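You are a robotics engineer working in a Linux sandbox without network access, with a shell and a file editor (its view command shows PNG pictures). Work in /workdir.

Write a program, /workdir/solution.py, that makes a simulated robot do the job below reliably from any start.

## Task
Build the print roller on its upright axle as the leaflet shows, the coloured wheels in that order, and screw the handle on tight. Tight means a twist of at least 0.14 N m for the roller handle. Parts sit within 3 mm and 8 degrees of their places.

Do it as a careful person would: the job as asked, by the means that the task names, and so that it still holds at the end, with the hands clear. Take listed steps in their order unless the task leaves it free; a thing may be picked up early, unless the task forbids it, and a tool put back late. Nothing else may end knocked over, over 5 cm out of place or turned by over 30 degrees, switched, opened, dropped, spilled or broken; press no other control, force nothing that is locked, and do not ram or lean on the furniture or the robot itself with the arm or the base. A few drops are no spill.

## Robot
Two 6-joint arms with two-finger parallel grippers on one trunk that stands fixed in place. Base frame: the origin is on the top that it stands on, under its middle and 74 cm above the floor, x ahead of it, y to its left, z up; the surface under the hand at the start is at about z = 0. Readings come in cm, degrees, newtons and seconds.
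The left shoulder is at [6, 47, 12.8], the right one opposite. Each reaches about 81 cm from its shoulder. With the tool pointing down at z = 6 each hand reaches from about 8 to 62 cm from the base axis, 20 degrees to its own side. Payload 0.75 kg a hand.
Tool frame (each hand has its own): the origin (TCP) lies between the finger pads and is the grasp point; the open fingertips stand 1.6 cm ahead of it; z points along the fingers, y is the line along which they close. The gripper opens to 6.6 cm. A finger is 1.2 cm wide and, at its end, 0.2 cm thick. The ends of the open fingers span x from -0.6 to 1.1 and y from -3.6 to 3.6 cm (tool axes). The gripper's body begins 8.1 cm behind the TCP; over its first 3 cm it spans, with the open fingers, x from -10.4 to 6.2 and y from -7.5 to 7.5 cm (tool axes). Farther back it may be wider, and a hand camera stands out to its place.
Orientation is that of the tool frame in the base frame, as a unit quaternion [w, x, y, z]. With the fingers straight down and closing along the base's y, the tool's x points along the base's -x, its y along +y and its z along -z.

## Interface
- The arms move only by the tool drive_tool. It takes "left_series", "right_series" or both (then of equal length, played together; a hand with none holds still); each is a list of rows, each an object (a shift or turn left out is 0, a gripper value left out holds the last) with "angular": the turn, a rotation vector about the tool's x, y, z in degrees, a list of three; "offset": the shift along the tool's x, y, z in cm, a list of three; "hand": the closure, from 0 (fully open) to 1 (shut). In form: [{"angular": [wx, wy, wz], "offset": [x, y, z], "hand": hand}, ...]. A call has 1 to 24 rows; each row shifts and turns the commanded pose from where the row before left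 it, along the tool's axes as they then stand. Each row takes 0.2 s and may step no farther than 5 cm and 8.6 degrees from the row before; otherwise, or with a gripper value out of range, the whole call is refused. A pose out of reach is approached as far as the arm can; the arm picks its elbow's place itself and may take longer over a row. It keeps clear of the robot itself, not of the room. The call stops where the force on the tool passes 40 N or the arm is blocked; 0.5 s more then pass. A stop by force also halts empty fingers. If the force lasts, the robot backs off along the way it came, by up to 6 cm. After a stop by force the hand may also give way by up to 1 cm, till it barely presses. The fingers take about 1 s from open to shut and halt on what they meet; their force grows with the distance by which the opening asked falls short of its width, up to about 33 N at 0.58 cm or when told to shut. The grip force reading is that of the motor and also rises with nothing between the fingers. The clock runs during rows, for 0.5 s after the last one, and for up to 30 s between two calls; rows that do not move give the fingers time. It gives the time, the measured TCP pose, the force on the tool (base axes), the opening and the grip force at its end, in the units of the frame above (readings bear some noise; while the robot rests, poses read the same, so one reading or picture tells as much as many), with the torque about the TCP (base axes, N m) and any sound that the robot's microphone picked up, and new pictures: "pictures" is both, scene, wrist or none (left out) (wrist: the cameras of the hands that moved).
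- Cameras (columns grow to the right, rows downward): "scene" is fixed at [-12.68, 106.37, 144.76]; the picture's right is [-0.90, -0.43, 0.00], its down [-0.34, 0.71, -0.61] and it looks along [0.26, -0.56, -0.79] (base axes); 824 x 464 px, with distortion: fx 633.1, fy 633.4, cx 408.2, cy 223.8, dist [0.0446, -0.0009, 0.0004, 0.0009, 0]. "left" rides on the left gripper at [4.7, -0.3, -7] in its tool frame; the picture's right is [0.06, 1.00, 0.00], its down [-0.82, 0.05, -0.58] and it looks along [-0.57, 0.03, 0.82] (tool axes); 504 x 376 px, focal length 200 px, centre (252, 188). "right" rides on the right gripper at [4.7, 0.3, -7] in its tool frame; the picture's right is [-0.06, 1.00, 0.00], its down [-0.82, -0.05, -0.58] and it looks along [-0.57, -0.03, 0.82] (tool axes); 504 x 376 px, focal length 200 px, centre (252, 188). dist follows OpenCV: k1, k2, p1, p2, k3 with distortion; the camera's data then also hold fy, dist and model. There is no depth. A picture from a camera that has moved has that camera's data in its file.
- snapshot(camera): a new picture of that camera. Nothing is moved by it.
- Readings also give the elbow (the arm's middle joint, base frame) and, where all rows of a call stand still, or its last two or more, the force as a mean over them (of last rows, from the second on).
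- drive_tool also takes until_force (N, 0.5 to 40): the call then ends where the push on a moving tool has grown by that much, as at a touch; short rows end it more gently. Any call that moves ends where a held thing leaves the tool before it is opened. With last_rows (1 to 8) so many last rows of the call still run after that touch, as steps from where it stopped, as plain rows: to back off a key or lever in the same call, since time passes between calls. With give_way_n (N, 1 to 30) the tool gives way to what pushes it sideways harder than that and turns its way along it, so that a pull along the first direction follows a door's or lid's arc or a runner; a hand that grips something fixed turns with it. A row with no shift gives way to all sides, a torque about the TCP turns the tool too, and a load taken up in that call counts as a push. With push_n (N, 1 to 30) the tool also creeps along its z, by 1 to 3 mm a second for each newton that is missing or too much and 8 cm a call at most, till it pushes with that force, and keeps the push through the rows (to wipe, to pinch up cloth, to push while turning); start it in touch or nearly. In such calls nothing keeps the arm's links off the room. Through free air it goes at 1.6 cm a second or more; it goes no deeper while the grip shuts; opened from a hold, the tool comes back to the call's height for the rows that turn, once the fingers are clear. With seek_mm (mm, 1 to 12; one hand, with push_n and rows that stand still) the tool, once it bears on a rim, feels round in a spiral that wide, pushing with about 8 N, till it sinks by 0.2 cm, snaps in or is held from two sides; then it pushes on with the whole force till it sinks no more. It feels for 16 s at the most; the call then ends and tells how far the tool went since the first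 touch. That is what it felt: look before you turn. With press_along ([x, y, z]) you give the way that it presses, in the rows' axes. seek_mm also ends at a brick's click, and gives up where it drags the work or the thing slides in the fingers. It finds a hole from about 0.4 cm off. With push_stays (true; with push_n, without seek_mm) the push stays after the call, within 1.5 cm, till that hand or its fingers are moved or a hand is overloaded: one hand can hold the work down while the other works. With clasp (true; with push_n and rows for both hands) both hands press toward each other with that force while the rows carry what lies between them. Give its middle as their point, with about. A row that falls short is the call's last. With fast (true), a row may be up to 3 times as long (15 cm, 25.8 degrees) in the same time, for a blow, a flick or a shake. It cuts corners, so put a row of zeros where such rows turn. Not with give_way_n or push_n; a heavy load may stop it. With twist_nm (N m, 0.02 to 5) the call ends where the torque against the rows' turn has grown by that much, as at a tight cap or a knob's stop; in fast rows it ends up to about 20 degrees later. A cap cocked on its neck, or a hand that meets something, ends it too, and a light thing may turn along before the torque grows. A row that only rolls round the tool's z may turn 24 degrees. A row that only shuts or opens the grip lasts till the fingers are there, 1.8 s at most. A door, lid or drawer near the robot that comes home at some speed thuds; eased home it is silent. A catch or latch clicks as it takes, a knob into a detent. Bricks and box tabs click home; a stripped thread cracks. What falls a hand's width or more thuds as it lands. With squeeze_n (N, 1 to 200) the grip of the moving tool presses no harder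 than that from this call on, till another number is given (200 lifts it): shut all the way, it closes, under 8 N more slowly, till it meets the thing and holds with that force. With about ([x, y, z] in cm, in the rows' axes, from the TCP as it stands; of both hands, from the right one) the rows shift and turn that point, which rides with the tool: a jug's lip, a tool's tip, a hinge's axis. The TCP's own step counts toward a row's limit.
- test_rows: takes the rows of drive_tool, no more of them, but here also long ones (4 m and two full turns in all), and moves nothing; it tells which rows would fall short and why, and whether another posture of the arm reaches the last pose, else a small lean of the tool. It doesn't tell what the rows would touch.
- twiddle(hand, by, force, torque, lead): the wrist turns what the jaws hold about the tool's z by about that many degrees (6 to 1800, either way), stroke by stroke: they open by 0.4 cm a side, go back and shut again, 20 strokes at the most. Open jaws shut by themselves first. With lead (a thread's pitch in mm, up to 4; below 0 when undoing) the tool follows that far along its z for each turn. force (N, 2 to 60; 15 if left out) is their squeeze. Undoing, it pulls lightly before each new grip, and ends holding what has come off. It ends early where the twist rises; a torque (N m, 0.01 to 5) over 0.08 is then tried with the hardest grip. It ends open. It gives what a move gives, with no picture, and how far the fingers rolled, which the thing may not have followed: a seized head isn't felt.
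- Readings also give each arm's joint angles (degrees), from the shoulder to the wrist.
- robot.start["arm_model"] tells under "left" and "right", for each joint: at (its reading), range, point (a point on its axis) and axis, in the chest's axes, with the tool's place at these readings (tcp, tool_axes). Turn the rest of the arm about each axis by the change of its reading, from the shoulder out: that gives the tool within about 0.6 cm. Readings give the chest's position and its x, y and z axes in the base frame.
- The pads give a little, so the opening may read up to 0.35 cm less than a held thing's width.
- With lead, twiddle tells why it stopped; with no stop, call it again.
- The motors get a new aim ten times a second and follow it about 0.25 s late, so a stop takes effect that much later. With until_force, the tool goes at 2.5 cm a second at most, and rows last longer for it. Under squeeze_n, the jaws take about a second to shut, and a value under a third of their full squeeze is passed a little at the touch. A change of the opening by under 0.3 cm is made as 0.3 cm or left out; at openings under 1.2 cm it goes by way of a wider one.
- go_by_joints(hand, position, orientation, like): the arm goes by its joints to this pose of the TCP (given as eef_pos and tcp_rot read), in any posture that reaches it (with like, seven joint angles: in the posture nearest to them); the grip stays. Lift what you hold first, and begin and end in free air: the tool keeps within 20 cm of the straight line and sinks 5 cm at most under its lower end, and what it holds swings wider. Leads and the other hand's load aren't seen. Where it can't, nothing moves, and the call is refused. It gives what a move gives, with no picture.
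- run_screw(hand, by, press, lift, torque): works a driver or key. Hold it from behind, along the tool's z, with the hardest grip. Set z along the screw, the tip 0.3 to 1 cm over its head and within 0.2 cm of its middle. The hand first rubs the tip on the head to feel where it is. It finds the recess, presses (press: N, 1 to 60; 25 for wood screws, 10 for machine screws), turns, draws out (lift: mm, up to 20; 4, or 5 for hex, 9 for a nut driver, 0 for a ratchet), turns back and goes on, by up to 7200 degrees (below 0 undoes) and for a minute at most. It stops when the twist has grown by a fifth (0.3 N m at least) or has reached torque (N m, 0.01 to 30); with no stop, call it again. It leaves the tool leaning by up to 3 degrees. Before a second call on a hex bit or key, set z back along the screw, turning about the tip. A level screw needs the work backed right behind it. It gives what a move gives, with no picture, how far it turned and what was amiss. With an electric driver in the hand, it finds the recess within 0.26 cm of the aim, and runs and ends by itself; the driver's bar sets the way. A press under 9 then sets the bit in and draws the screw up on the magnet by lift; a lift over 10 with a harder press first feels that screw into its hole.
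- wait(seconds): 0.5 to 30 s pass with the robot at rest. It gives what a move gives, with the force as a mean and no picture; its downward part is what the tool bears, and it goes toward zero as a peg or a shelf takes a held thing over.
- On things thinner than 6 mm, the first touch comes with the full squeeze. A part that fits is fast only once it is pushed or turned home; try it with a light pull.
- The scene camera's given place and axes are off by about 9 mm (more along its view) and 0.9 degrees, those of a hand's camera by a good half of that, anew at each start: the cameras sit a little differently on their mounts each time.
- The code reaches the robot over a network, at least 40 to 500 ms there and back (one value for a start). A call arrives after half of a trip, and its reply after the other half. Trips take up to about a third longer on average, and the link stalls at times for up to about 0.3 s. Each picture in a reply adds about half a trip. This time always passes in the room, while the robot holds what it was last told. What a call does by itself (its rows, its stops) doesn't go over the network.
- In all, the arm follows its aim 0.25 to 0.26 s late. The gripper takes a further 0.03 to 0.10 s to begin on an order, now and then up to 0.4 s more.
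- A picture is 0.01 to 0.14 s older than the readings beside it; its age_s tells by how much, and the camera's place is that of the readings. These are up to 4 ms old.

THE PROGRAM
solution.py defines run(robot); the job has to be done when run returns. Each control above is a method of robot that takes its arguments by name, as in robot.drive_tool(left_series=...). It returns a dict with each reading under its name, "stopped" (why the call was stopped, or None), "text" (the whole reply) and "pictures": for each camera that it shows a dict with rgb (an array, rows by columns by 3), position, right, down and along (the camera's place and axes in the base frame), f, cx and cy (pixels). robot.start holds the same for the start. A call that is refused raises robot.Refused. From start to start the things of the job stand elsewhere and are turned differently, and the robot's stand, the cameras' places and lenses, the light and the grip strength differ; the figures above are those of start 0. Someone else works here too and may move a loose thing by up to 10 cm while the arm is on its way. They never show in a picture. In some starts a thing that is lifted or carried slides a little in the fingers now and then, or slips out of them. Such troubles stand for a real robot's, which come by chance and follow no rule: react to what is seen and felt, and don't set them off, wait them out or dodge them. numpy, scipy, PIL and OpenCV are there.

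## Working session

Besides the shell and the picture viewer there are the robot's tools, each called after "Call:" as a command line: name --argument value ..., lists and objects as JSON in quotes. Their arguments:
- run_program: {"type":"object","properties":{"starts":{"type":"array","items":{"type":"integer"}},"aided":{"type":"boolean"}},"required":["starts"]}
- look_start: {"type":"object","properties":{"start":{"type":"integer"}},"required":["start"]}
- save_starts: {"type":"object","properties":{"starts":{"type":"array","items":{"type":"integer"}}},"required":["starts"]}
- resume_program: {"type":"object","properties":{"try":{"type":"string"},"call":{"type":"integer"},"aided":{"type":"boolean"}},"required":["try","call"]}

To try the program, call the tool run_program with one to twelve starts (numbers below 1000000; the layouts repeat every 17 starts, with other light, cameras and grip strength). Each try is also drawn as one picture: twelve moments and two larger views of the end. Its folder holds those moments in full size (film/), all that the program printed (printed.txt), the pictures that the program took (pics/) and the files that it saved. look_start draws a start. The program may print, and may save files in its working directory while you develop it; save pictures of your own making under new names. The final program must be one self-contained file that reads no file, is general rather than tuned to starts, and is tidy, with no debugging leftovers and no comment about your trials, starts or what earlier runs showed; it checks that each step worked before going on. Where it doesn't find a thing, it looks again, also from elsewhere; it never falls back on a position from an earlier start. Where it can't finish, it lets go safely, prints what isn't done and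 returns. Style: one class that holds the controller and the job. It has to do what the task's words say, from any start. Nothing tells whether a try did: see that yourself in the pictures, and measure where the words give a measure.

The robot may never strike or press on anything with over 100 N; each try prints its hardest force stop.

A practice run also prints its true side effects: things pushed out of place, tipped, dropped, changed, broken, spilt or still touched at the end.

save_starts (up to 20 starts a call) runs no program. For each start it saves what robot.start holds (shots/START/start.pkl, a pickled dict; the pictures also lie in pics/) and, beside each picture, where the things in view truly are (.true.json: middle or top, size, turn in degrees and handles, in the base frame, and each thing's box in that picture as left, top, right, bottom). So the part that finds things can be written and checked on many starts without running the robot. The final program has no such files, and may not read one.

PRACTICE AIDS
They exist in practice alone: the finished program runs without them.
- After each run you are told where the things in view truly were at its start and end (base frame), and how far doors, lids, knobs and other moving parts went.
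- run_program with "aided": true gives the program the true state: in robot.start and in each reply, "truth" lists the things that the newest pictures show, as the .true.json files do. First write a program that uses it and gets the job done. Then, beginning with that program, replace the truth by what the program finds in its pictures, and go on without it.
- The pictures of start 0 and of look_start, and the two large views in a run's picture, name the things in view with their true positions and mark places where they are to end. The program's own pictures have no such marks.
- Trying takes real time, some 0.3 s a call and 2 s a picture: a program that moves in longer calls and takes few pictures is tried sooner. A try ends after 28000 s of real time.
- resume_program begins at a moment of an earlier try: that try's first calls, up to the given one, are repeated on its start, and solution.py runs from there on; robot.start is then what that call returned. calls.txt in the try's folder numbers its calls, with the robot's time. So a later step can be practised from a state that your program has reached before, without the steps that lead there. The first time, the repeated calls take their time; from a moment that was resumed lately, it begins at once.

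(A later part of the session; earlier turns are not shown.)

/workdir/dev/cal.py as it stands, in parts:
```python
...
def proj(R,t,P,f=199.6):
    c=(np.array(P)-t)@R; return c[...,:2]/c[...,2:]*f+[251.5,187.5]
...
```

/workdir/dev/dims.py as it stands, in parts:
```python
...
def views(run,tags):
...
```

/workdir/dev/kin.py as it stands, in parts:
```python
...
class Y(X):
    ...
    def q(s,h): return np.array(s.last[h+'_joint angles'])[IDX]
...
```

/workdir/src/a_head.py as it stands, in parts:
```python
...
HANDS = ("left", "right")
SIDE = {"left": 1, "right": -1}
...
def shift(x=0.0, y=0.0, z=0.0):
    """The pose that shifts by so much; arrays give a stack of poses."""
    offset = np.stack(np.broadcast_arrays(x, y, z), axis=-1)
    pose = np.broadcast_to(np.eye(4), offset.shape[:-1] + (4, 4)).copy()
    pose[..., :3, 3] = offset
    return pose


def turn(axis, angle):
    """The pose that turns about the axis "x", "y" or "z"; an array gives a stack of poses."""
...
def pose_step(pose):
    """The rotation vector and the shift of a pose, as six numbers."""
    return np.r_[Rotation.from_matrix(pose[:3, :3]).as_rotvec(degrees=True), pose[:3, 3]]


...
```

```bash
cd /workdir; cat dev/cal2.py dev/dims.py dev/mont.py; cat solution.py | tail -80; cat shots/0/*.true.json | head -c 3000; ls shots/0 shots/0/pics
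```

```text
from cal import *
def links(k,q):
    R=np.eye(3);t=np.zeros(3);axs=[];pts=[]
    for a,p,d in zip(k.ax,k.pt,np.array(q)-k.q0):
        axs.append(R@a);pts.append(R@p+t)
        Ri=rv(a*d); t=t+R@(p-Ri@p); R=R@Ri
    return np.array(axs),np.array(pts),R@k.p0+t,R@k.R0
def grav(k,q):
    ax,pt,P,R=links(k,q)
    M=[(0.8,(pt[1]+pt[2])/2,1),(.75,(pt[2]+pt[4])/2,3),(.9,P+R@[-1.,0,-12.],5)]
    return np.array([sum(m*9.81*np.cross((c-pt[j])/100,[0,0,-1])@ax[j] for m,c,l in M if j<=l) for j in range(6)])
for run in sys.argv[1:]:
  am,K,D=pickle.load(open(f'cal_{run}.pkl','rb'))
  for h in D:
    k=K[h]
    for d in D[h]:
        d['g']=grav(k,d['q']); d['ax'],d['ptj'],_,_=links(k,d['q']); d['s']=d['qc']-d['q']
    for name,use in (('cam',[0,1,0,0,0]),('off+cam',[1,1,0,0,0]),('+grav',[1,1,1,0,0]),('+grav+base',[1,1,1,0,1]),('+grav+lash',[1,1,1,1,0])):
        sig=np.r_[[2]*6,[.6]*3,[.4]*3,[.5]*6,[1]*6,[.5]*3,[.5]*3]*np.repeat(use,6)
        def model(x,d):
            dq=x[:6]+x[12:18]*d['g']+x[18:24]*np.tanh(d['s']*5)
            R=d['R']@rv(x[6:9]);t=d['t']+d['R']@x[9:12]
            for j in range(5,-1,-1):
                Q=rv(d['ax'][j]*dq[j]); R=Q@R; t=Q@(t-d['ptj'][j])+d['ptj'][j]
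            Q=rv(x[24:27]); return Q@R,Q@(t-k.pt[0])+k.pt[0]+x[27:30]
        def res(z):
            x=z*sig; return np.concatenate([(proj(*model(x,d),d['P'])-d['U']).ravel() for d in D[h]]+[z*.4])
        r=least_squares(res,np.zeros(30),loss='soft_l1'); x=r.x*sig
        print(run,h,name,'rms %.2f'%r.fun[:-30].std(),'n',len(r.fun)-30,'\n     ',*[x[i*6:i*6+6].round(2) for i in range(5) if use[i]])
  print(np.array([d['g'] for d in D[h]]).mean(0),np.array([d['g'] for d in D[h]]).std(0))
from cal import *
def links(k,q):
    R=np.eye(3);t=np.zeros(3);axs=[];pts=[]
    for a,p,d in zip(k.ax,k.pt,np.array(q)-k.q0):
        axs.append(R@a);pts.append(R@p+t)
        Ri=rv(a*d); t=t+R@(p-Ri@p); R=R@Ri
    return np.array(axs),np.array(pts)
def calcam(x,k,q,R,t):
    ax,pt=links(k,q); t=t+R@x[9:12]; R=R@rv(x[6:9])
    for j in range(5,-1,-1):
        Q=rv(ax[j]*x[j]); R=Q@R; t=Q@(t-pt[j])+pt[j]
    return R,t+x[12:15]
def truecal(run):
    am,K,D=pickle.load(open(f'cal_{run}.pkl','rb')); X={}
    sig=np.r_[[2]*6,[.6]*3,[.6]*3,[.8]*3]
    for h in D:
        r=least_squares(lambda z:np.concatenate([(proj(*calcam(z*sig,K[h],d['q'],d['R'],d['t']),d['P'])-d['U']).ravel() for d in D[h]]+[z*.4]),np.zeros(15),loss='soft_l1'); X[h]=r.x*sig
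    return K,X
def views(run,tags):
    try: K,X=pickle.load(open(f'tc_{run}.pkl','rb'))
    except Exception: K,X=truecal(run); pickle.dump((K,X),open(f'tc_{run}.pkl','wb'))
    L=pickle.load(open(f'../runs/{run}/log.pkl','rb')); V=[]
    for o in L:
        for h in K:
            if h in o.get('pictures',{}) and o.get('tag') in tags:
                p=o['pictures'][h];R,t=cam(p);R=Rot.from_matrix(R).as_matrix()
                V.append((p['rgb'],*calcam(X[h],K[h],np.array(o[h+'_joint angles'])[IDX],R,t),h))
    return V,L[0].get('truth')
def ortho(rgb,R,t,o,a,b,na,nb,s):
    i,j=np.meshgrid(np.arange(na)-na/2,np.arange(nb)); P=o+i[...,None]*a/s-j[...,None]*b/s
    uv=proj(R,t,P).astype(np.float32); return cv2.remap(rgb,uv[...,0],uv[...,1],cv2.INTER_CUBIC)
if __name__=='__main__':
    V,T=views('003_start0',['axle']); V8,T8=views('003_start8',['axle'])
    ims=[]
    for (rgb,R,t,h),ax in [(V[8],[31,3]),(V[12],[31,3]),(V8[8],[26,3]),(V8[13],[26,3])]:
        d=np.r_[ax-t[:2],0];d/=np.linalg.norm(d); a=np.cross(d,[0,0,1])
        im=ortho(rgb,R,t,np.r_[ax,19.],a,np.array([0,0,1.]),400,700,160)
        for z in np.arange(15,19,.2):
            y=int((19-z)*160); cv2.line(im,(0,y),(20,y),(0,255,255)); cv2.putText(im,'%.1f'%z,(22,y+4),0,.4,(0,255,255))
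        for x in np.arange(-1.2,1.21,.1): cv2.line(im,(int(200+x*160),0),(int(200+x*160),20 if abs(x*2-round(x*2))<.01 else 10),(0,255,255))
        print((t-np.r_[ax,0]),np.degrees(np.arctan2(d[1],d[0])))
        ims.append(im)
    V,T=views('003_start0',['view','axle']); ims2=[]
    for t_ in T[:8]:
        if t_['name']=='spacer' and t_['yaw']!=174: continue
        c=np.r_[t_['centre'][:2],t_['foot_top_z'][1]]; A=[]
        for rgb,R,t,h in V:
            uv=proj(R,t,c)
            if (c-t)@R[:,2]>0 and 30<uv[0]<470 and 30<uv[1]<140+100*(190<uv[0]<310):
                a=rv([0,0,t_['yaw']]); A.append(ortho(rgb,R,t,c+a[:,1]*3.2,a[:,0],a[:,1],266,266,266/6.4))
        im=np.median(A,axis=0).astype(np.uint8); ims2.append(im)
        g=im.astype(float).sum(2); s=266/6.4
        for prof in (g[128:138].mean(0),g[:,128:138].mean(1)):
            d=np.abs(np.gradient(prof)); pk=lambda a,b:(lambda w:(w@np.arange(a,b)/w.sum()-133)/s)(np.maximum(d[a:b]-d[a:b].max()*.6,0))
            print(t_['name'],len(A),'outer %.2f hole %.3f'%(pk(190,260)-pk(6,76),pk(145,180)-pk(86,121)))
    cv2.imwrite('/tmp/a.png',np.vstack([np.hstack(ims)[:,:1596],np.hstack(ims2)])[...,::-1])
import sys
from PIL import Image, ImageDraw
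def mont(files,out,cols=3,scale=1,rot=True):
    ims=[]
    for f in files:
        im=Image.open(f).convert('RGB')
        if rot and 'scene' not in f: im=im.rotate(180)
        im=im.resize((int(im.width*scale),int(im.height*scale)),Image.LANCZOS)
        ImageDraw.Draw(im).text((3,3),f.split('/')[-1],fill=(255,255,0))
        ims.append(im)
    w=max(i.width for i in ims);h=max(i.height for i in ims)
    M=Image.new('RGB',(w*cols,h*((len(ims)+cols-1)//cols)))
    for i,im in enumerate(ims): M.paste(im,((i%cols)*w,(i//cols)*h))
    M.save(out)
if __name__=='__main__':
    mont(sys.argv[4:],sys.argv[1],int(sys.argv[2]),float(sys.argv[3]))
    def save(s): pickle.dump(s.log,open('log.pkl','wb'))
IDX=[0,1,3,4,5,6]
class Kin:
    def __init__(s,start,h):
        m=start['arm_model'][h]
        c=np.array(start['chest position']);A=np.array(start['chest axes']).T
        s.q0=np.array(m['at'])[IDX]; s.pt=np.array(m['point'])[IDX]@A.T+c
        ax=np.array(m['axis'])[IDX]@A.T; s.ax=ax/np.linalg.norm(ax,axis=1)[:,None]
        s.p0=A@np.array(m['tcp'])+c; s.R0=Rot.from_matrix(A@np.array(m['tool_axes']).T).as_matrix()
    def fk(s,q,jac=False):
        R=np.eye(3);t=np.zeros(3);axs=[];pts=[]
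        for a,p,d in zip(s.ax,s.pt,np.array(q)-s.q0):
            axs.append(R@a);pts.append(R@p+t)
            Ri=rv(a*d); t=t+R@(p-Ri@p); R=R@Ri
        P=R@s.p0+t
        if jac:
            J=np.array([np.r_[np.cross(a,P-p)*np.pi/180,a] for a,p in zip(axs,pts)]).T
            return P,R@s.R0,J
        return P,R@s.R0
    def ik(s,p,R,q):
        q=np.array(q,float)
        for _ in range(30):
            P,Rr,J=s.fk(q,True); e=np.r_[p-P,torv(R@Rr.T)]
            if np.abs(e).max()<1e-5:break
            d=np.linalg.solve(J.T@J+1e-6*np.eye(6),J.T@e); q+=d*min(1,20/np.abs(d).max())
        return q
SH={'left':np.array([6,47.]),'right':np.array([6,-47.])}
def radial(h,p): d=np.array(p[:2])-SH[h]; return np.degrees(np.arctan2(d[1],d[0]))
class Y(X):
    """moves by (position, yaw, pitch) with unwrapped yaw"""
    def __init__(s,robot):
        super().__init__(robot); s.k={h:Kin(robot.start,h) for h in SH}; s.yp={h:(0.,0.) for h in SH}
    def q(s,h): return np.array(s.last[h+'_joint angles'])[IDX]
    def ok(s,h,p,yaw,pitch):
        q=s.k[h].ik(np.array(p,float),down(yaw,pitch),s.seed(h,p,yaw))
        return np.linalg.norm(s.k[h].fk(q)[0]-p)<.01 and q[2]>30 and q[2]<165 and 10<q[4]<114 and abs(q[5])<170 and abs(q[3])<170,q
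    def seed(s,h,p,yaw):
        a=radial(h,p); sg=-1 if h=='left' else 1; r=np.linalg.norm(np.array(p[:2])-SH[h])
        return [sg*a,r-40,150-1.4*r,0,80,sg*(a-yaw)]
    def go(s,h,p,yaw,pitch=0,**kw):
        good,q=s.ok(h,p,yaw,pitch)
        if not good: say('skip',h,p,yaw,pitch,q); return None
        y0,p0=s.yp[h]; P0=s.cmd[h][0]; n=int(abs(yaw-y0)//120)+1
        for i in range(1,n):
            s.move(h,P0+(np.array(p)-P0)*i/n,down(y0+(yaw-y0)*i/n,p0+(pitch-p0)*i/n),tag='via')
        s.yp[h]=(yaw,pitch)
        o=s.move(h,p,down(yaw,pitch),**kw)
        ex=[l for l in o['text'].split('\n') if not l.startswith(('right_','chest','left_','time_s')) and 'allow a turn' not in l]
        if ex: say('   TEXT',ex)
        return o
def run(robot):
    x=Y(robot); h='right'; k=x.k[h]
    try:
        x.go('left',[22,35,26],-30,0,tag='park')
        x.go(h,[31,-3,23],60,-30,tag='pose',settle=3)
        q0=k.ik(*x.cmd[h],x.q(h)); st=np.array([.15,.3,.3,.15,.15,.15])
        def rep(tag,off):
            q=k.ik(*x.pose(h),x.q(h)); say('#',tag,'cmd',off.round(2),'q',(q-q0).round(2),'u',(off-(q-q0)).round(2),x.last[h+'_force'],x.last['time_s'])
        rep('begin',st*0)
        for i in list(range(1,9))+[8,8]+list(range(7,-9,-1))+[-8,-8]+list(range(-7,1))+[0,0]:
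            x.move(h,*k.fk(q0+st*i),tag='step'); rep('step',st*i)
        for i in (8,-8,4,-4,6,4,4,-6,-3,-3):
            x.move(h,*k.fk(q0+st*i),tag='step'); rep('jump',st*i)
        for i in range(3):
            x.rec(robot.wait(seconds=3),'wait'); rep('wait',st*-3)
        t=robot.test_rows(right_series=[dict(offset=[0,0,5])]); say(t)
        t=robot.test_rows(right_series=[dict(offset=[0,0,5]),dict(offset=[-30,0,0])]); say(t)
        p,R=k.fk(q0)
        o=x.rec(robot.go_by_joints(hand=h,position=list(p),orientation=R2q(R)),'gbj'); rep('gbj',st*0); say(o['text']); x.cmd[h]=(p,R)
        for i in (6,-6):
            x.move(h,*k.fk(q0+st*i),tag='step'); rep('jump',st*i)
        # touch the table
        x.go(h,[30,-25,20],45,-30,tag='# over'); x.go(h,[30,-25,4],45,-30,tag='# over',settle=2)
        o=x.move(h,[30,-25,-1],down(45,-30),tag='# touch',until_force=6,step=.5); say(o['text'])
        for i in range(2): x.move(h,*x.cmd[h],tag='# hold',pictures='wrist')
        x.move(h,[30,-25,4],down(45,-30),tag='# up',settle=2)
        for c in (0.,.25,.5,.75,1.,0):
            x.move(h,*x.cmd[h],hand=c,tag='# grip',pictures='wrist',settle=3)
    finally:
        x.save()
shots/0:
pics
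start.pkl

shots/0/pics:
000_left.json
000_left.png
000_left.true.json
000_right.json
000_right.png
000_right.true.json
000_scene.json
000_scene.png
000_scene.true.jsoncat: 'shots/0/*.true.json': No such file or directory
```

View /workdir/start0/pics/000_scene.png

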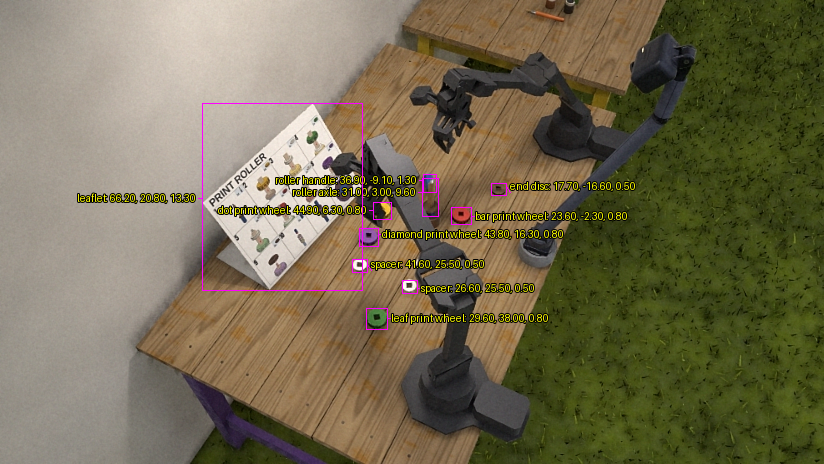

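```bash
cd /workdir; cat dev/cal.py dev/col.py; python3 -c "
import json
print(json.dumps(json.load(open('shots/0/pics/000_scene.true.json')))[:3500])"; ls runs/003_start0/pics | head -100; python3 dev/mont.py /tmp/m.png 4 0.9 $(ls runs/003_start0/pics/*.png | sed -n '4,60p' | awk 'NR%4==0' | head -12)
```

```text
from kin import *
from scipy.optimize import least_squares
from scipy.ndimage import map_coordinates, gaussian_filter
import sys
def logim(rgb):
    im=rgb.astype(np.float32); l=np.log(im+4); u=l[...,0]-l[...,1]; v=l[...,2]-l[...,1]
    wood=(u>.08)&(u<.5)&(v<-.15)&(v>-.7)&(im[...,1]>50)
    l-=np.median(l[wood],axis=0); return np.dstack([l[...,0]-l[...,1],l[...,2]-l[...,1],l[...,1]])
def masks(rgb):
    f=logim(rgb);u,v,g=f[...,0],f[...,1],f[...,2]
    return {'dot':(v<-.2)&(u<.06)&(u>-.3)&(g>.15),'spa':(abs(u+.19)<.1)&(abs(v-.33)<.12)&(g>.15),'lea':(u<-.5)&(v<0)&(g>-.35),'dia':(v>.7)&(u>0)&(g>-.9),'bar':(u>.5)&(g>-1.)}
def holes(m):
    cs,hi=cv2.findContours(m.astype(np.uint8),cv2.RETR_CCOMP,cv2.CHAIN_APPROX_NONE); out=[]
    if hi is None: return out
    for c,h in zip(cs,hi[0]):
        if h[3]>=0 and cv2.contourArea(c)>12:
            a=cv2.contourArea(c)/cv2.contourArea(cs[h[3]])
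            if .06<a<.4: M=cv2.moments(c); out.append([M['m10']/M['m00'],M['m01']/M['m00']])
    return out
def cam(p): return np.array([p['right'],p['down'],p['along']]).T,np.array(p['position'])
def proj(R,t,P,f=199.6):
    c=(np.array(P)-t)@R; return c[...,:2]/c[...,2:]*f+[251.5,187.5]
def pnp(p,T):
    R,t=cam(p); R=Rot.from_matrix(R).as_matrix(); ms=masks(p['rgb']); pairs=[]
    for k,m in ms.items():
        for uv in holes(m):
            C=[np.r_[x['centre'][:2],x['foot_top_z'][1]] for x in T if x['name'][:3]==k]
            d=[np.linalg.norm(proj(R,t,c)-uv) for c in C]
            if min(d)<25: pairs.append((C[np.argmin(d)],uv))
    return pairs
if __name__=='__main__':
  for run in sys.argv[1:]:
    L=pickle.load(open(f'../runs/{run}/log.pkl','rb')); T=L[0]['truth']; D={'left':[],'right':[]}
    for o in L:
      for h in ('left','right'):
        if h not in o.get('pictures',{}): continue
        p=o['pictures'][h]; pr=pnp(p,T); R,t=cam(p); R=Rot.from_matrix(R).as_matrix()
        if not pr: continue
        P=np.array([a for a,b in pr]);U=np.array([b for a,b in pr])
        q=np.array(o[h+'_joint angles'])[IDX]; qc=Kin(L[0],h).ik(*o['cmd'][h],q) if 'cmd' in o else q
        D[h].append(dict(q=q,qc=qc,R=R,t=t,P=P,U=U,Rt=q2R(o[h+'_tcp_rot']),pt=np.array(o[h+'_eef_pos'])))
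        if len(pr)<5: continue
        r=least_squares(lambda x:(proj(rv(x[:3])@R,t+x[3:],P)-U).ravel(),np.zeros(6),loss='soft_l1')
        print(h,q,len(pr),'rot',r.x[:3].round(1),'pos',r.x[3:].round(2),'rms %.2f'%r.fun.std())
    pickle.dump((L[0]['arm_model'],{h:Kin(L[0],h) for h in D},D),open(f'cal_{run}.pkl','wb'))
import pickle,json,cv2,numpy as np
S={}
W=[]
for s in range(17):
    st=pickle.load(open(f'../shots/{s}/start.pkl','rb'))
    for cam in ('left','right','scene'):
        im=st['pictures'][cam]['rgb'].astype(float)
        T=json.load(open(f'../shots/{s}/pics/000_{cam}.true.json'))['things']
        l=np.log(im+4); u=l[...,0]-l[...,1]; v=l[...,2]-l[...,1]
        wood=(u>.08)&(u<.5)&(v<-.15)&(v>-.7)&(im[...,1]>50)
        w=np.median(l[wood],axis=0); W.append([w[0]-w[1],w[2]-w[1],np.exp(w[1]),wood.mean()])
        l-=w
        for t in T:
            if 'box' not in t or t['name'] in('leaflet','roller axle'): continue
            a,b,c,d=t['box']
            if c-a<14 or d-b<12 or a<2 or b<2 or c>im.shape[1]-3: continue
            yy,xx=np.mgrid[b:d,a:c]; r=np.hypot((xx-(a+c)/2)/(c-a)*2,(yy-(b+d)/2)/(d-b)*2)
            m=(r>.5)&(r<.75) if 'handle' not in t['name'] else r<.5
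            p=l[b:d,a:c][m]; q=np.median(p,axis=0)
            if np.median(np.abs(p-q))>.15 or q[1]<-1.2: continue
            S.setdefault(t['name'],[]).append([q[0]-q[1],q[2]-q[1],q[1],q.max()])
np.set_printoptions(precision=2,suppress=True)
print('wood',np.percentile(W,[0,10,50,90,100],axis=0).T)
for k,v in S.items(): print(k,len(v));print(np.percentile(v,[0,10,50,90,100],axis=0).T)
{"time_s": 0.0, "things": [{"name": "dot print wheel", "centre": [44.9, 6.3, 0.8], "size": [5.2, 5.2, 1.6], "yaw": 152.0, "tilt": 0, "foot_top_z": [0.0, 1.6], "box": [373, 202, 391, 219]}, {"name": "spacer", "centre": [41.6, 25.5, 0.5], "size": [3.8, 3.8, 0.9], "yaw": -69.0, "tilt": 0, "foot_top_z": [0.0, 0.9], "box": [352, 259, 367, 272]}, {"name": "leaf print wheel", "centre": [29.6, 38.0, 0.8], "size": [5.2, 5.2, 1.6], "yaw": -53.0, "tilt": 0, "foot_top_z": [0.0, 1.6], "box": [366, 308, 387, 329]}, {"name": "spacer", "centre": [26.3, 17.6, 0.5], "size": [3.8, 3.8, 0.9], "yaw": 174.0, "tilt": 0, "foot_top_z": [0.0, 0.9]}, {"name": "bar print wheel", "centre": [23.6, -2.3, 0.8], "size": [5.2, 5.2, 1.6], "yaw": -66.0, "tilt": 0, "foot_top_z": [0.0, 1.6], "box": [451, 207, 471, 224]}, {"name": "spacer", "centre": [26.6, 25.5, 0.5], "size": [3.8, 3.8, 0.9], "yaw": -61.0, "tilt": 0, "foot_top_z": [0.0, 0.9], "box": [402, 280, 417, 293]}, {"name": "diamond print wheel", "centre": [43.8, 16.3, 0.8], "size": [5.2, 5.2, 1.6], "yaw": -66.0, "tilt": 0, "foot_top_z": [0.0, 1.6], "box": [359, 228, 378, 246]}, {"name": "end disc", "centre": [17.7, -16.6, 0.5], "size": [4.3, 4.3, 0.9], "yaw": 27.0, "tilt": 0, "foot_top_z": [0.0, 0.9], "box": [491, 183, 506, 195]}, {"name": "roller handle", "centre": [36.9, -9.1, 1.3], "size": [2.6, 3.0, 5.5], "yaw": -56.0, "tilt": 90, "foot_top_z": [0.0, 2.6], "box":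 [423, 174, 436, 192]}, {"name": "roller axle", "centre": [31.0, 3.0, 9.6], "size": [4.4, 4.4, 17.6], "yaw": -90.0, "tilt": 0, "foot_top_z": [0.8, 18.4], "box": [422, 178, 438, 216]}, {"name": "leaflet", "centre": [66.2, 20.8, 13.3], "size": [42.0, 19.3, 26.5], "yaw": -97.0, "tilt": 0, "foot_top_z": [0.0, 26.5], "box": [202, 103, 362, 290]}]}
000_left.json
000_left.png
000_right.json
000_right.png
000_scene.json
000_scene.png
002_left.json
002_left.png
004_left.json
004_left.png
005_left.json
005_left.png
007_left.json
007_left.png
008_left.json
008_left.png
010_left.json
010_left.png
011_left.json
011_left.png
013_left.json
013_left.png
014_left.json
014_left.png
016_left.json
016_left.png
017_left.json
017_left.png
019_left.json
019_left.png
020_left.json
020_left.png
022_left.json
022_left.png
023_left.json
023_left.png
025_left.json
025_left.png
026_left.json
026_left.png
028_left.json
028_left.png
029_left.json
029_left.png
031_left.json
031_left.png
032_left.json
032_left.png
034_left.json
034_left.png
035_left.json
035_left.png
037_left.json
037_left.png
038_left.json
038_left.png
039_left.json
039_left.png
041_left.json
041_left.png
042_left.json
042_left.png
043_left.json
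043_left.png
046_right.json
046_right.png
048_right.json
048_right.png
049_right.json
049_right.png
051_right.json
051_right.png
052_right.json
052_right.png
053_right.json
053_right.png
055_right.json
055_right.png
056_right.json
056_right.png
057_right.json
057_right.png
059_right.json
059_right.png
060_right.json
060_right.png
061_right.json
061_right.png
063_right.json
063_right.png
064_right.json
064_right.png
065_right.json
065_right.png
067_right.json
067_right.png
068_right.json
068_right.png
069_right.json
069_right.png
```

View /tmp/m.png

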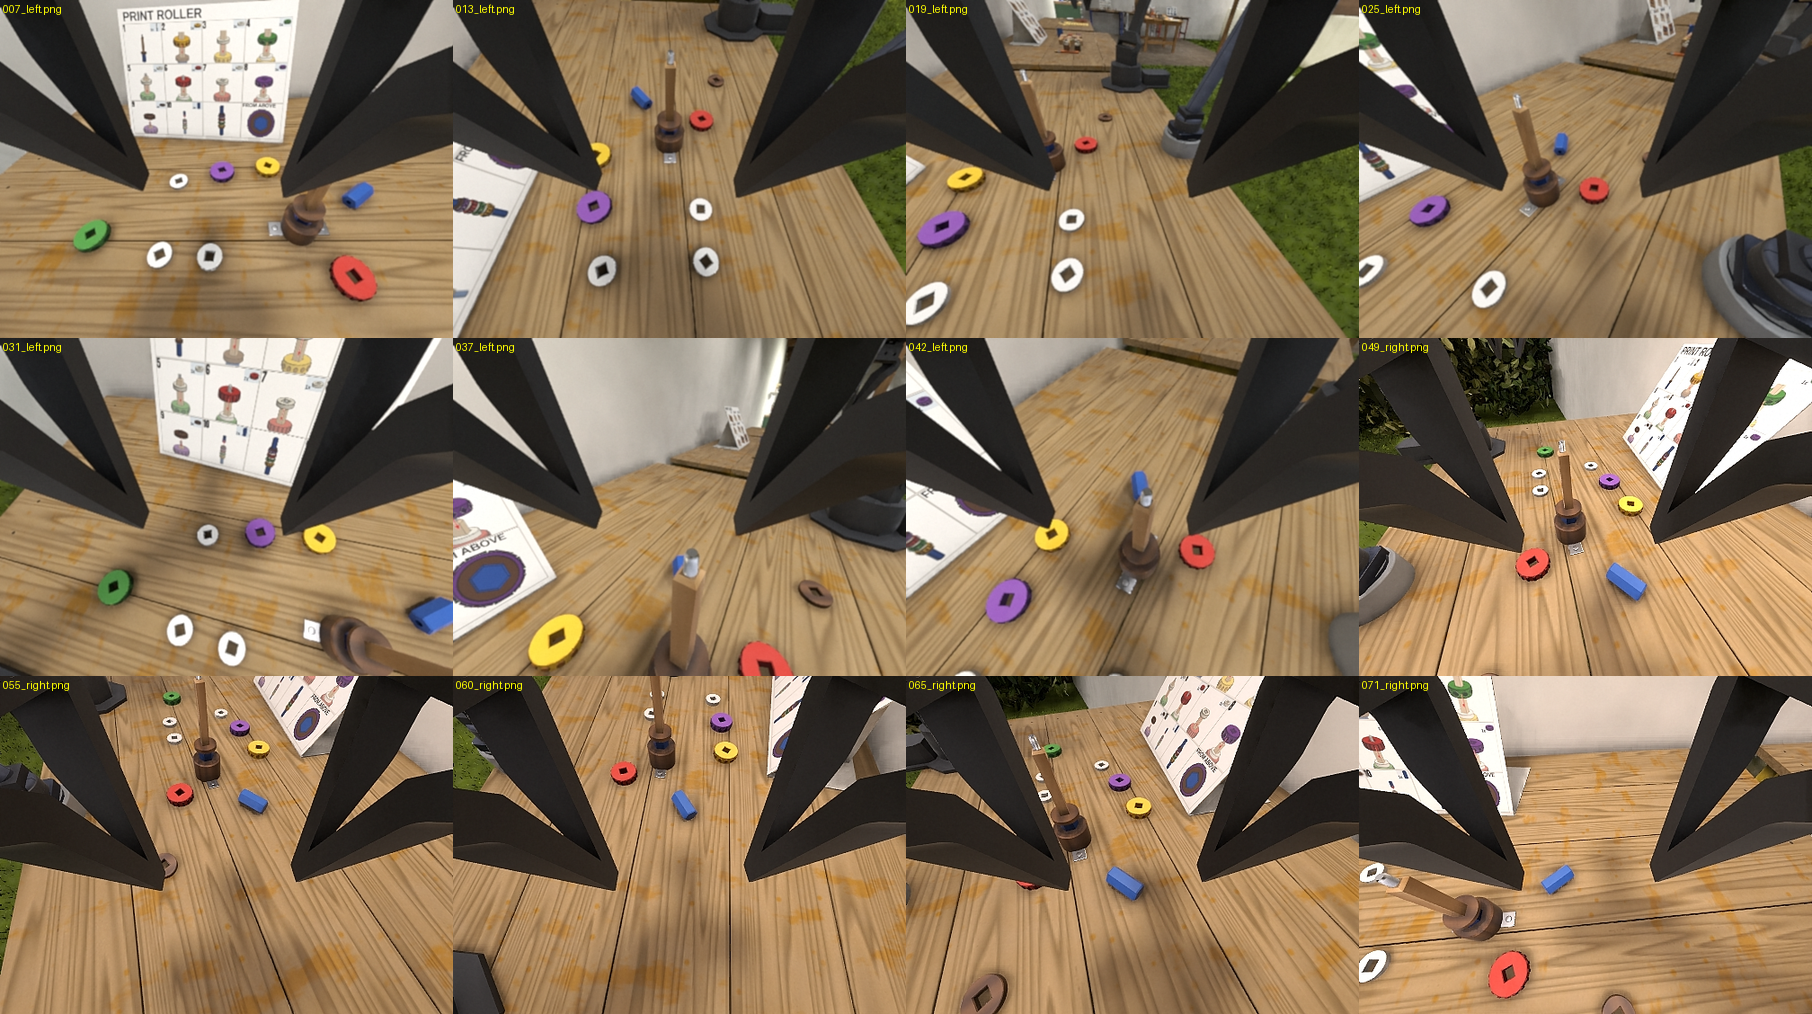

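```bash
cd /workdir; cat > /tmp/t.py <<'E'
import sys,pickle; sys.path.insert(0,'src')
exec(open('src/a_head.py').read())
np.set_printoptions(precision=4,suppress=True,linewidth=170)
for s in range(17):
    st=pickle.load(open(f'shots/{s}/start.pkl','rb'))
    if s==0: print({k:v for k,v in st['pictures']['left'].items() if k!='rgb'}); print(st['arm_model']['left'])
    out=[]
    for h in HANDS:
        p=st['pictures'][h]; w,x,y,z=st[h+'_tcp_rot']; T=shift(*st[h+'_eef_pos']); T[:3,:3]=Rotation.from_quat([x,y,z,w]).as_matrix()
        C=np.eye(4); C[:3]=np.array([p['right'],p['down'],p['along'],p['position']]).T
        out.append(np.r_[pose_step(np.linalg.inv(T)@C),p['f'],p['cx'],'dist' in p])
    print(s,out[0].round(2),out[1].round(2),st['chest position'])
def fk(h,q): return shift(6,47*SIDE[h],12.8)@turn('z',q[0])@turn('y',q[1])@shift(6,0,30)@turn('y',q[2])@shift(0,0,30)@turn('z',q[3])@turn('y',q[4])@turn('z',q[5])@shift(0,0,19.97)
for run in ('003_start0','003_start8'):
  L=pickle.load(open(f'runs/{run}/log.pkl','rb'))
  for h in HANDS:
    E=[]
    for o in L:
        if h+'_eef_pos' not in o: continue
        s=-SIDE[h]; q=np.array(o[h+'_joint angles'])[[0,1,3,4,5,6]]*[s,1,1,s,1,s]
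        w,x,y,z=o[h+'_tcp_rot']; T=shift(*o[h+'_eef_pos']); T[:3,:3]=Rotation.from_quat([x,y,z,w]).as_matrix()
        F=fk(h,q); E.append(np.r_[pose_step(np.linalg.inv(F)@T),(T-F)[:3,3]])
    print(run,h,np.mean(E,0),np.std(E,0))
print(L[5]['left_eef_pos'],L[5]['left_tcp_rot'],L[5]['text'])
E
python3 /tmp/t.py
```

```text
{'position': array([26.41, 27.65, 40.27]), 'right': array([-0.0591,  0.9983,  0.0032]), 'down': array([0.8211, 0.0468, 0.5689]), 'along': array([ 0.5677,  0.0363, -0.8224]), 'f': 199.6, 'cx': 252.0, 'cy': 188.0, 'age_s': 0.098}
{'at': [37.11, -4.94, 0.0, 75.74, 0.15, 109.74, 37.06], 'range': [[-175.0, 175.0], [-104.0, 70.0], [0.0, 0.0], [2.0, 178.0], [-175.0, 175.0], [-105.0, 126.0], [-175.0, 175.0]], 'point': [[6.0, 47.0, -4.8], [6.0, 47.0, 0.0], [6.0, 47.0, 0.0], [8.67, 44.98, 30.4], [23.73, 33.58, 36.98], [31.27, 27.89, 40.27], [31.17, 27.93, 29.8]], 'axis': [[0.0, 0.0, -1.0], [0.6033, 0.7975, 0.0], [0.0, 0.0, 0.0], [0.6033, 0.7975, 0.0], [-0.7532, 0.5697, -0.3289], [0.6039, 0.797, -0.0024], [0.0089, -0.0038, 1.0]], 'slides': [False, False, False, False, False, False, False], 'tcp': [31.1, 27.96, 20.3], 'tool_axes': [[-1.0, 0.0008, 0.0081], [0.0009, 1.0, 0.0038], [-0.0081, 0.0038, -1.0]]}
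0 [-28.03 -26.53  83.64   4.77  -0.3   -7.15 199.6  252.     0.  ] [-26.89 -28.65  90.21   4.66   0.32  -7.01 199.6  252.     0.  ] [0.01, -0.01, 12.78]
1 [-28.14 -26.49  83.7    4.74  -0.25  -7.13 199.6  252.     0.  ] [-26.84 -28.55  90.28   4.77   0.19  -7.03 199.6  252.     0.  ] [0.01, -0.0, 12.78]
2 [-28.03 -26.43  83.68   4.7   -0.25  -7.13 199.6  252.     0.  ] [-26.77 -28.54  90.21   4.77   0.25  -7.   199.6  252.     0.  ] [-0.0, -0.0, 12.79]
3 [-28.1  -26.46  83.56   4.76  -0.31  -7.15 199.6  252.     0.  ] [-26.95 -28.43  90.2    4.64   0.32  -7.04 199.6  252.     0.  ] [0.0, -0.02, 12.81]
4 [-28.1  -26.43  83.51   4.78  -0.29  -7.18 199.6  252.     0.  ] [-26.93 -28.56  90.09   4.68   0.2   -7.03 199.6  252.     0.  ] [-0.0, 0.01, 12.8]
5 [-28.02 -26.49  83.54   4.8   -0.25  -7.15 199.6  252.     0.  ] [-26.79 -28.58  90.15   4.61   0.27  -7.01 199.6  252.     0.  ] [-0.01, 0.0, 12.8]
6 [-28.04 -26.48  83.62   4.67  -0.32  -7.16 199.6  252.     0.  ] [-26.79 -28.55  90.19   4.77   0.35  -7.02 199.6  252.     0.  ] [0.02, -0.01, 12.81]
7 [-28.11 -26.46  83.65   4.7   -0.31  -7.1  199.6  252.     0.  ] [-26.9  -28.6   90.19   4.79   0.31  -7.01 199.6  252.     0.  ] [0.0, -0.0, 12.8]
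8 [-28.11 -26.5   83.64   4.7   -0.31  -7.13 199.6  252.     0.  ] [-26.84 -28.6   90.29   4.69   0.38  -7.05 199.6  252.     0.  ] [-0.01, -0.0, 12.81]
9 [-28.17 -26.53  83.57   4.73  -0.24  -7.17 199.6  252.     0.  ] [-26.94 -28.6   90.19   4.8    0.19  -7.   199.6  252.     0.  ] [0.0, 0.01, 12.79]
10 [-28.23 -26.38  83.71   4.71  -0.26  -7.11 199.6  252.     0.  ] [-26.95 -28.45  90.25   4.77   0.25  -7.05 199.6  252.     0.  ] [0.01, -0.0, 12.79]
11 [-28.1  -26.52  83.63   4.81  -0.23  -7.17 199.6  252.     0.  ] [-26.97 -28.69  90.23   4.7    0.21  -7.01 199.6  252.     0.  ] [-0.01, -0.0, 12.81]
12 [-28.01 -26.46  83.55   4.72  -0.27  -7.13 199.6  252.     0.  ] [-26.75 -28.65  90.13   4.79   0.27  -7.04 199.6  252.     0.  ] [-0.0, -0.0, 12.81]
13 [-28.17 -26.44  83.56   4.76  -0.26  -7.11 199.6  252.     0.  ] [-26.9  -28.46  90.26   4.68   0.23  -7.04 199.6  252.     0.  ] [0.0, -0.01, 12.81]
14 [-28.13 -26.53  83.69   4.8   -0.26  -7.15 199.6  252.     0.  ] [-26.9  -28.62  90.29   4.69   0.22  -7.05 199.6  252.     0.  ] [-0.0, 0.01, 12.81]
15 [-28.18 -26.39  83.66   4.75  -0.28  -7.17 199.6  252.     0.  ] [-26.98 -28.61  90.33   4.71   0.19  -7.   199.6  252.     0.  ] [-0.0, 0.01, 12.8]
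16 [-28.07 -26.38  83.64   4.7   -0.29  -7.19 199.6  252.     0.  ] [-26.72 -28.63  90.26   4.78   0.26  -7.02 199.6  252.     0.  ] [-0.03, 0.01, 12.8]
003_start0 left [-0.0053 -0.0607 -0.0788  0.031   0.0148 -0.0066 -0.0179  0.036   0.0047] [0.0511 0.0575 0.059  0.02   0.0253 0.0227 0.0176 0.0186 0.0221]
003_start0 right [ 0.0051 -0.0408  0.0048  0.0278  0.0016 -0.0007 -0.0232 -0.023  -0.0017] [0.0435 0.0634 0.0575 0.0159 0.0257 0.0289 0.0192 0.0191 0.0268]
003_start8 left [ 0.0057 -0.0441 -0.0644  0.0272 -0.0097  0.0153 -0.0269  0.0201 -0.0171] [0.0529 0.0734 0.0485 0.0213 0.0293 0.0338 0.0215 0.0231 0.0333]
003_start8 right [ 0.0024 -0.0375  0.0511  0.0317  0.0013  0.0134 -0.0246 -0.0259 -0.0158] [0.0591 0.0572 0.0601 0.0161 0.0262 0.0387 0.0208 0.0187 0.0364]
[16.23, 4.65, 23.73] [0.013, 0.52, 0.854, -0.009] time_s: 13.6
left_eef_pos: [16.23, 4.65, 23.73]
left_tcp_rot: [0.013, 0.52, 0.854, -0.009]
left_force: [-1.0, 5.7, -3.1]
left_wrist_torque: [-0.07, -0.03, -0.02]
left_gripper_width: 6.6
left_grip_force: 0.2
left_joint angles: [76.6, 14.2, 0.0, 69.6, -0.3, 94.5, 13.8]
left_elbow: [9.0, 34.21, 40.4]
left hand out of reach, approached as far as the arm can: row 9 (row 9: the arm would meet the robot's body; short by 1.9 cm and 2.0 degrees)
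right_eef_pos: [22.16, -34.8, 25.93]
right_tcp_rot: [0.001, -0.256, 0.967, 0.004]
right_force: [1.8, 0.9, -0.7]
right_wrist_torque: [-0.03, -0.04, 0.01]
right_gripper_width: 6.6
right_grip_force: 0.0
right_joint angles: [36.6, -29.5, 0.0, 111.7, 0.4, 97.5, 7.0]
right_elbow: [-1.7, -52.68, 41.9]
left joints allow a turn about the tool's z of: [180.0, -160.0]
chest position: [-0.01, -0.0, 12.81]
chest axes: [[1.0, 0.0, 0.0], [0.0, 1.0, 0.0], [0.0, 0.0, 1.0]]
```

```bash
cd /workdir; cat > /tmp/c.py <<'E'
import sys; sys.path.insert(0,'dev'); import os; os.chdir('dev')
from dims import *
import json
S={}
def logs(rgb):
    im=cv2.GaussianBlur(rgb.astype(np.float32),(0,0),.7); l=np.log(im+8); f=np.dstack([l[...,0]-l[...,1],l[...,2]-l[...,1],l[...,1]])
    u,v=f[...,0],f[...,1]
    wood=(u>.08)&(u<.5)&(v<-.15)&(v>-.7)&(im[...,1]>50)
    return f-np.median(f[wood],axis=0),wood.mean()
for run in ('003_start0','003_start8'):
    V,T=views(run,['view','axle'])
    for rgb,R,t,h in V:
        f,w=logs(rgb); S.setdefault('woodfrac',[]).append([w,w,w])
        for x in T:
            n=x['name']; c=np.array(x['centre'])
            if n=='leaflet': continue
            if n=='roller axle':
                d=t-c; d[2]=0; d/=np.linalg.norm(d)
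                items=[('socket',[c*[1,1,0]+d*2.85+[0,0,z] for z in(1,2,3)]),('flange',[c*[1,1,0]+d*r+[0,0,7.2] for r in(1.4,1.6,1.8)]),('shaft',[c*[1,1,0]+d*.7+[0,0,z] for z in(10,12,14)])]
            elif n=='roller handle': items=[(n,[c+[0,0,1.3]]*3)]
            else:
                a=np.arange(8)*np.pi/4; r=(x['size'][0]/2+1)/2; items=[(n,np.c_[c[0]+r*np.cos(a),c[1]+r*np.sin(a),a*0+x['foot_top_z'][1]])]
            for n,P in items:
                P=np.array(P); uv=proj(R,t,P).round().astype(int)
                if ((P-t)@R[:,2]).min()<1 or uv.min()<3 or uv[:,0].max()>500 or uv[:,1].max()>372: continue
                if not ((uv[:,1]<150)|(abs(uv[:,0]-252)<60)).all(): continue
                S.setdefault(n,[]).append(np.median(f[uv[:,1],uv[:,0]],axis=0))
np.set_printoptions(precision=2,suppress=True)
for k,v in S.items(): print(k,len(v),*np.percentile(v,[2,10,50,90,98],axis=0).T)
S={}
for s in range(17):
    st=pickle.load(open(f'../shots/{s}/start.pkl','rb'))
    for cam in ('left','right'):
        f,w=logs(st['pictures'][cam]['rgb'])
        for t in json.load(open(f'../shots/{s}/pics/000_{cam}.true.json'))['things']:
            if 'box' not in t or t['name'] in('leaflet','roller axle'): continue
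            a,b,c,d=t['box']
            if c-a<14 or d-b<12 or a<2 or b<2 or c>500 or not(d<160 or abs((a+c)/2-252)<55): continue
            yy,xx=np.mgrid[b:d,a:c]; r=np.hypot((xx-(a+c)/2)/(c-a)*2,(yy-(b+d)/2)/(d-b)*2)
            m=(r>.5)&(r<.75) if 'handle' not in t['name'] else r<.5
            S.setdefault(t['name'],[]).append(np.median(f[b:d,a:c][m],axis=0))
for k,v in S.items(): print(k,len(v),*np.percentile(v,[0,10,50,90,100],axis=0).T)
E
python3 /tmp/c.py
```

```text
Traceback (most recent call last):
  File "/tmp/c.py", line 2, in <module>
    from dims import *
ModuleNotFoundError: No module named 'dims'
```

```bash
cd /workdir; sed -i "s#sys.path.insert(0,'dev')#sys.path.insert(0,'/workdir/dev')#" /tmp/c.py; python3 /tmp/c.py
```

```text
woodfrac 115 [0.33 0.38 0.49 0.6  0.64] [0.33 0.38 0.49 0.6  0.64] [0.33 0.38 0.49 0.6  0.64]
dot print wheel 55 [-0.15 -0.1  -0.03  0.01  0.01] [-0.86 -0.84 -0.74 -0.53 -0.5 ] [0.38 0.39 0.43 0.47 0.49]
spacer 159 [-0.23 -0.22 -0.18 -0.15 -0.04] [0.12 0.29 0.3  0.32 0.32] [-0.19  0.44  0.56  0.63  0.66]
diamond print wheel 64 [0.21 0.23 0.25 0.25 0.26] [0.87 0.91 0.93 0.94 0.96] [-0.52 -0.41 -0.36 -0.25 -0.23]
bar print wheel 60 [0.16 0.63 0.77 0.78 0.79] [-0.03  0.17  0.2   0.21  0.21] [-0.57 -0.52 -0.47 -0.42 -0.35]
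end disc 37 [-0.01  0.02  0.05  0.08  0.08] [0.06 0.1  0.16 0.19 0.22] [-0.45 -0.38 -0.29 -0.2  -0.13]
roller handle 73 [-0.64 -0.62 -0.55 -0.13  0.09] [-0.06  0.47  0.82  0.86  0.87] [-0.44 -0.3  -0.16 -0.04  0.01]
socket 77 [-0.05  0.    0.08  0.12  0.14] [-0.01  0.    0.11  0.22  0.26] [-1.17 -1.14 -0.93 -0.67 -0.61]
flange 74 [-0.    0.02  0.07  0.1   0.12] [0.05 0.07 0.12 0.18 0.22] [-0.74 -0.65 -0.47 -0.3  -0.24]
shaft 70 [0.06 0.09 0.1  0.12 0.12] [-0.12 -0.11 -0.08 -0.05 -0.01] [-0.52 -0.49 -0.37 -0.24 -0.17]
leaf print wheel 41 [-0.71 -0.7  -0.68 -0.64 -0.53] [-0.33 -0.33 -0.32 -0.29 -0.17] [-0.01  0.13  0.24  0.29  0.3 ]
spacer 52 [-0.24 -0.21 -0.19 -0.17 -0.11] [0.24 0.3  0.31 0.34 0.38] [0.36 0.42 0.56 0.67 0.7 ]
leaf print wheel 18 [-0.71 -0.71 -0.69 -0.66 -0.63] [-0.34 -0.33 -0.32 -0.29 -0.26] [-0.2   0.04  0.22  0.3   0.32]
roller handle 19 [-0.6  -0.6  -0.57 -0.53 -0.47] [0.77 0.79 0.85 0.86 0.88] [-0.64 -0.43 -0.28 -0.09 -0.06]
bar print wheel 16 [0.61 0.65 0.76 0.78 0.78] [0.19 0.2  0.21 0.22 0.24] [-0.67 -0.58 -0.44 -0.36 -0.33]
dot print wheel 8 [-0.16 -0.16 -0.08 -0.02 -0.02] [-0.86 -0.81 -0.64 -0.3  -0.27] [0.36 0.4  0.46 0.49 0.51]
end disc 14 [-0.02  0.01  0.06  0.08  0.09] [0.09 0.1  0.13 0.19 0.2 ] [-0.52 -0.45 -0.39 -0.18 -0.1 ]
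diamond print wheel 19 [0.21 0.23 0.24 0.24 0.25] [0.88 0.89 0.93 0.96 0.98] [-0.57 -0.43 -0.33 -0.26 -0.2 ]
```

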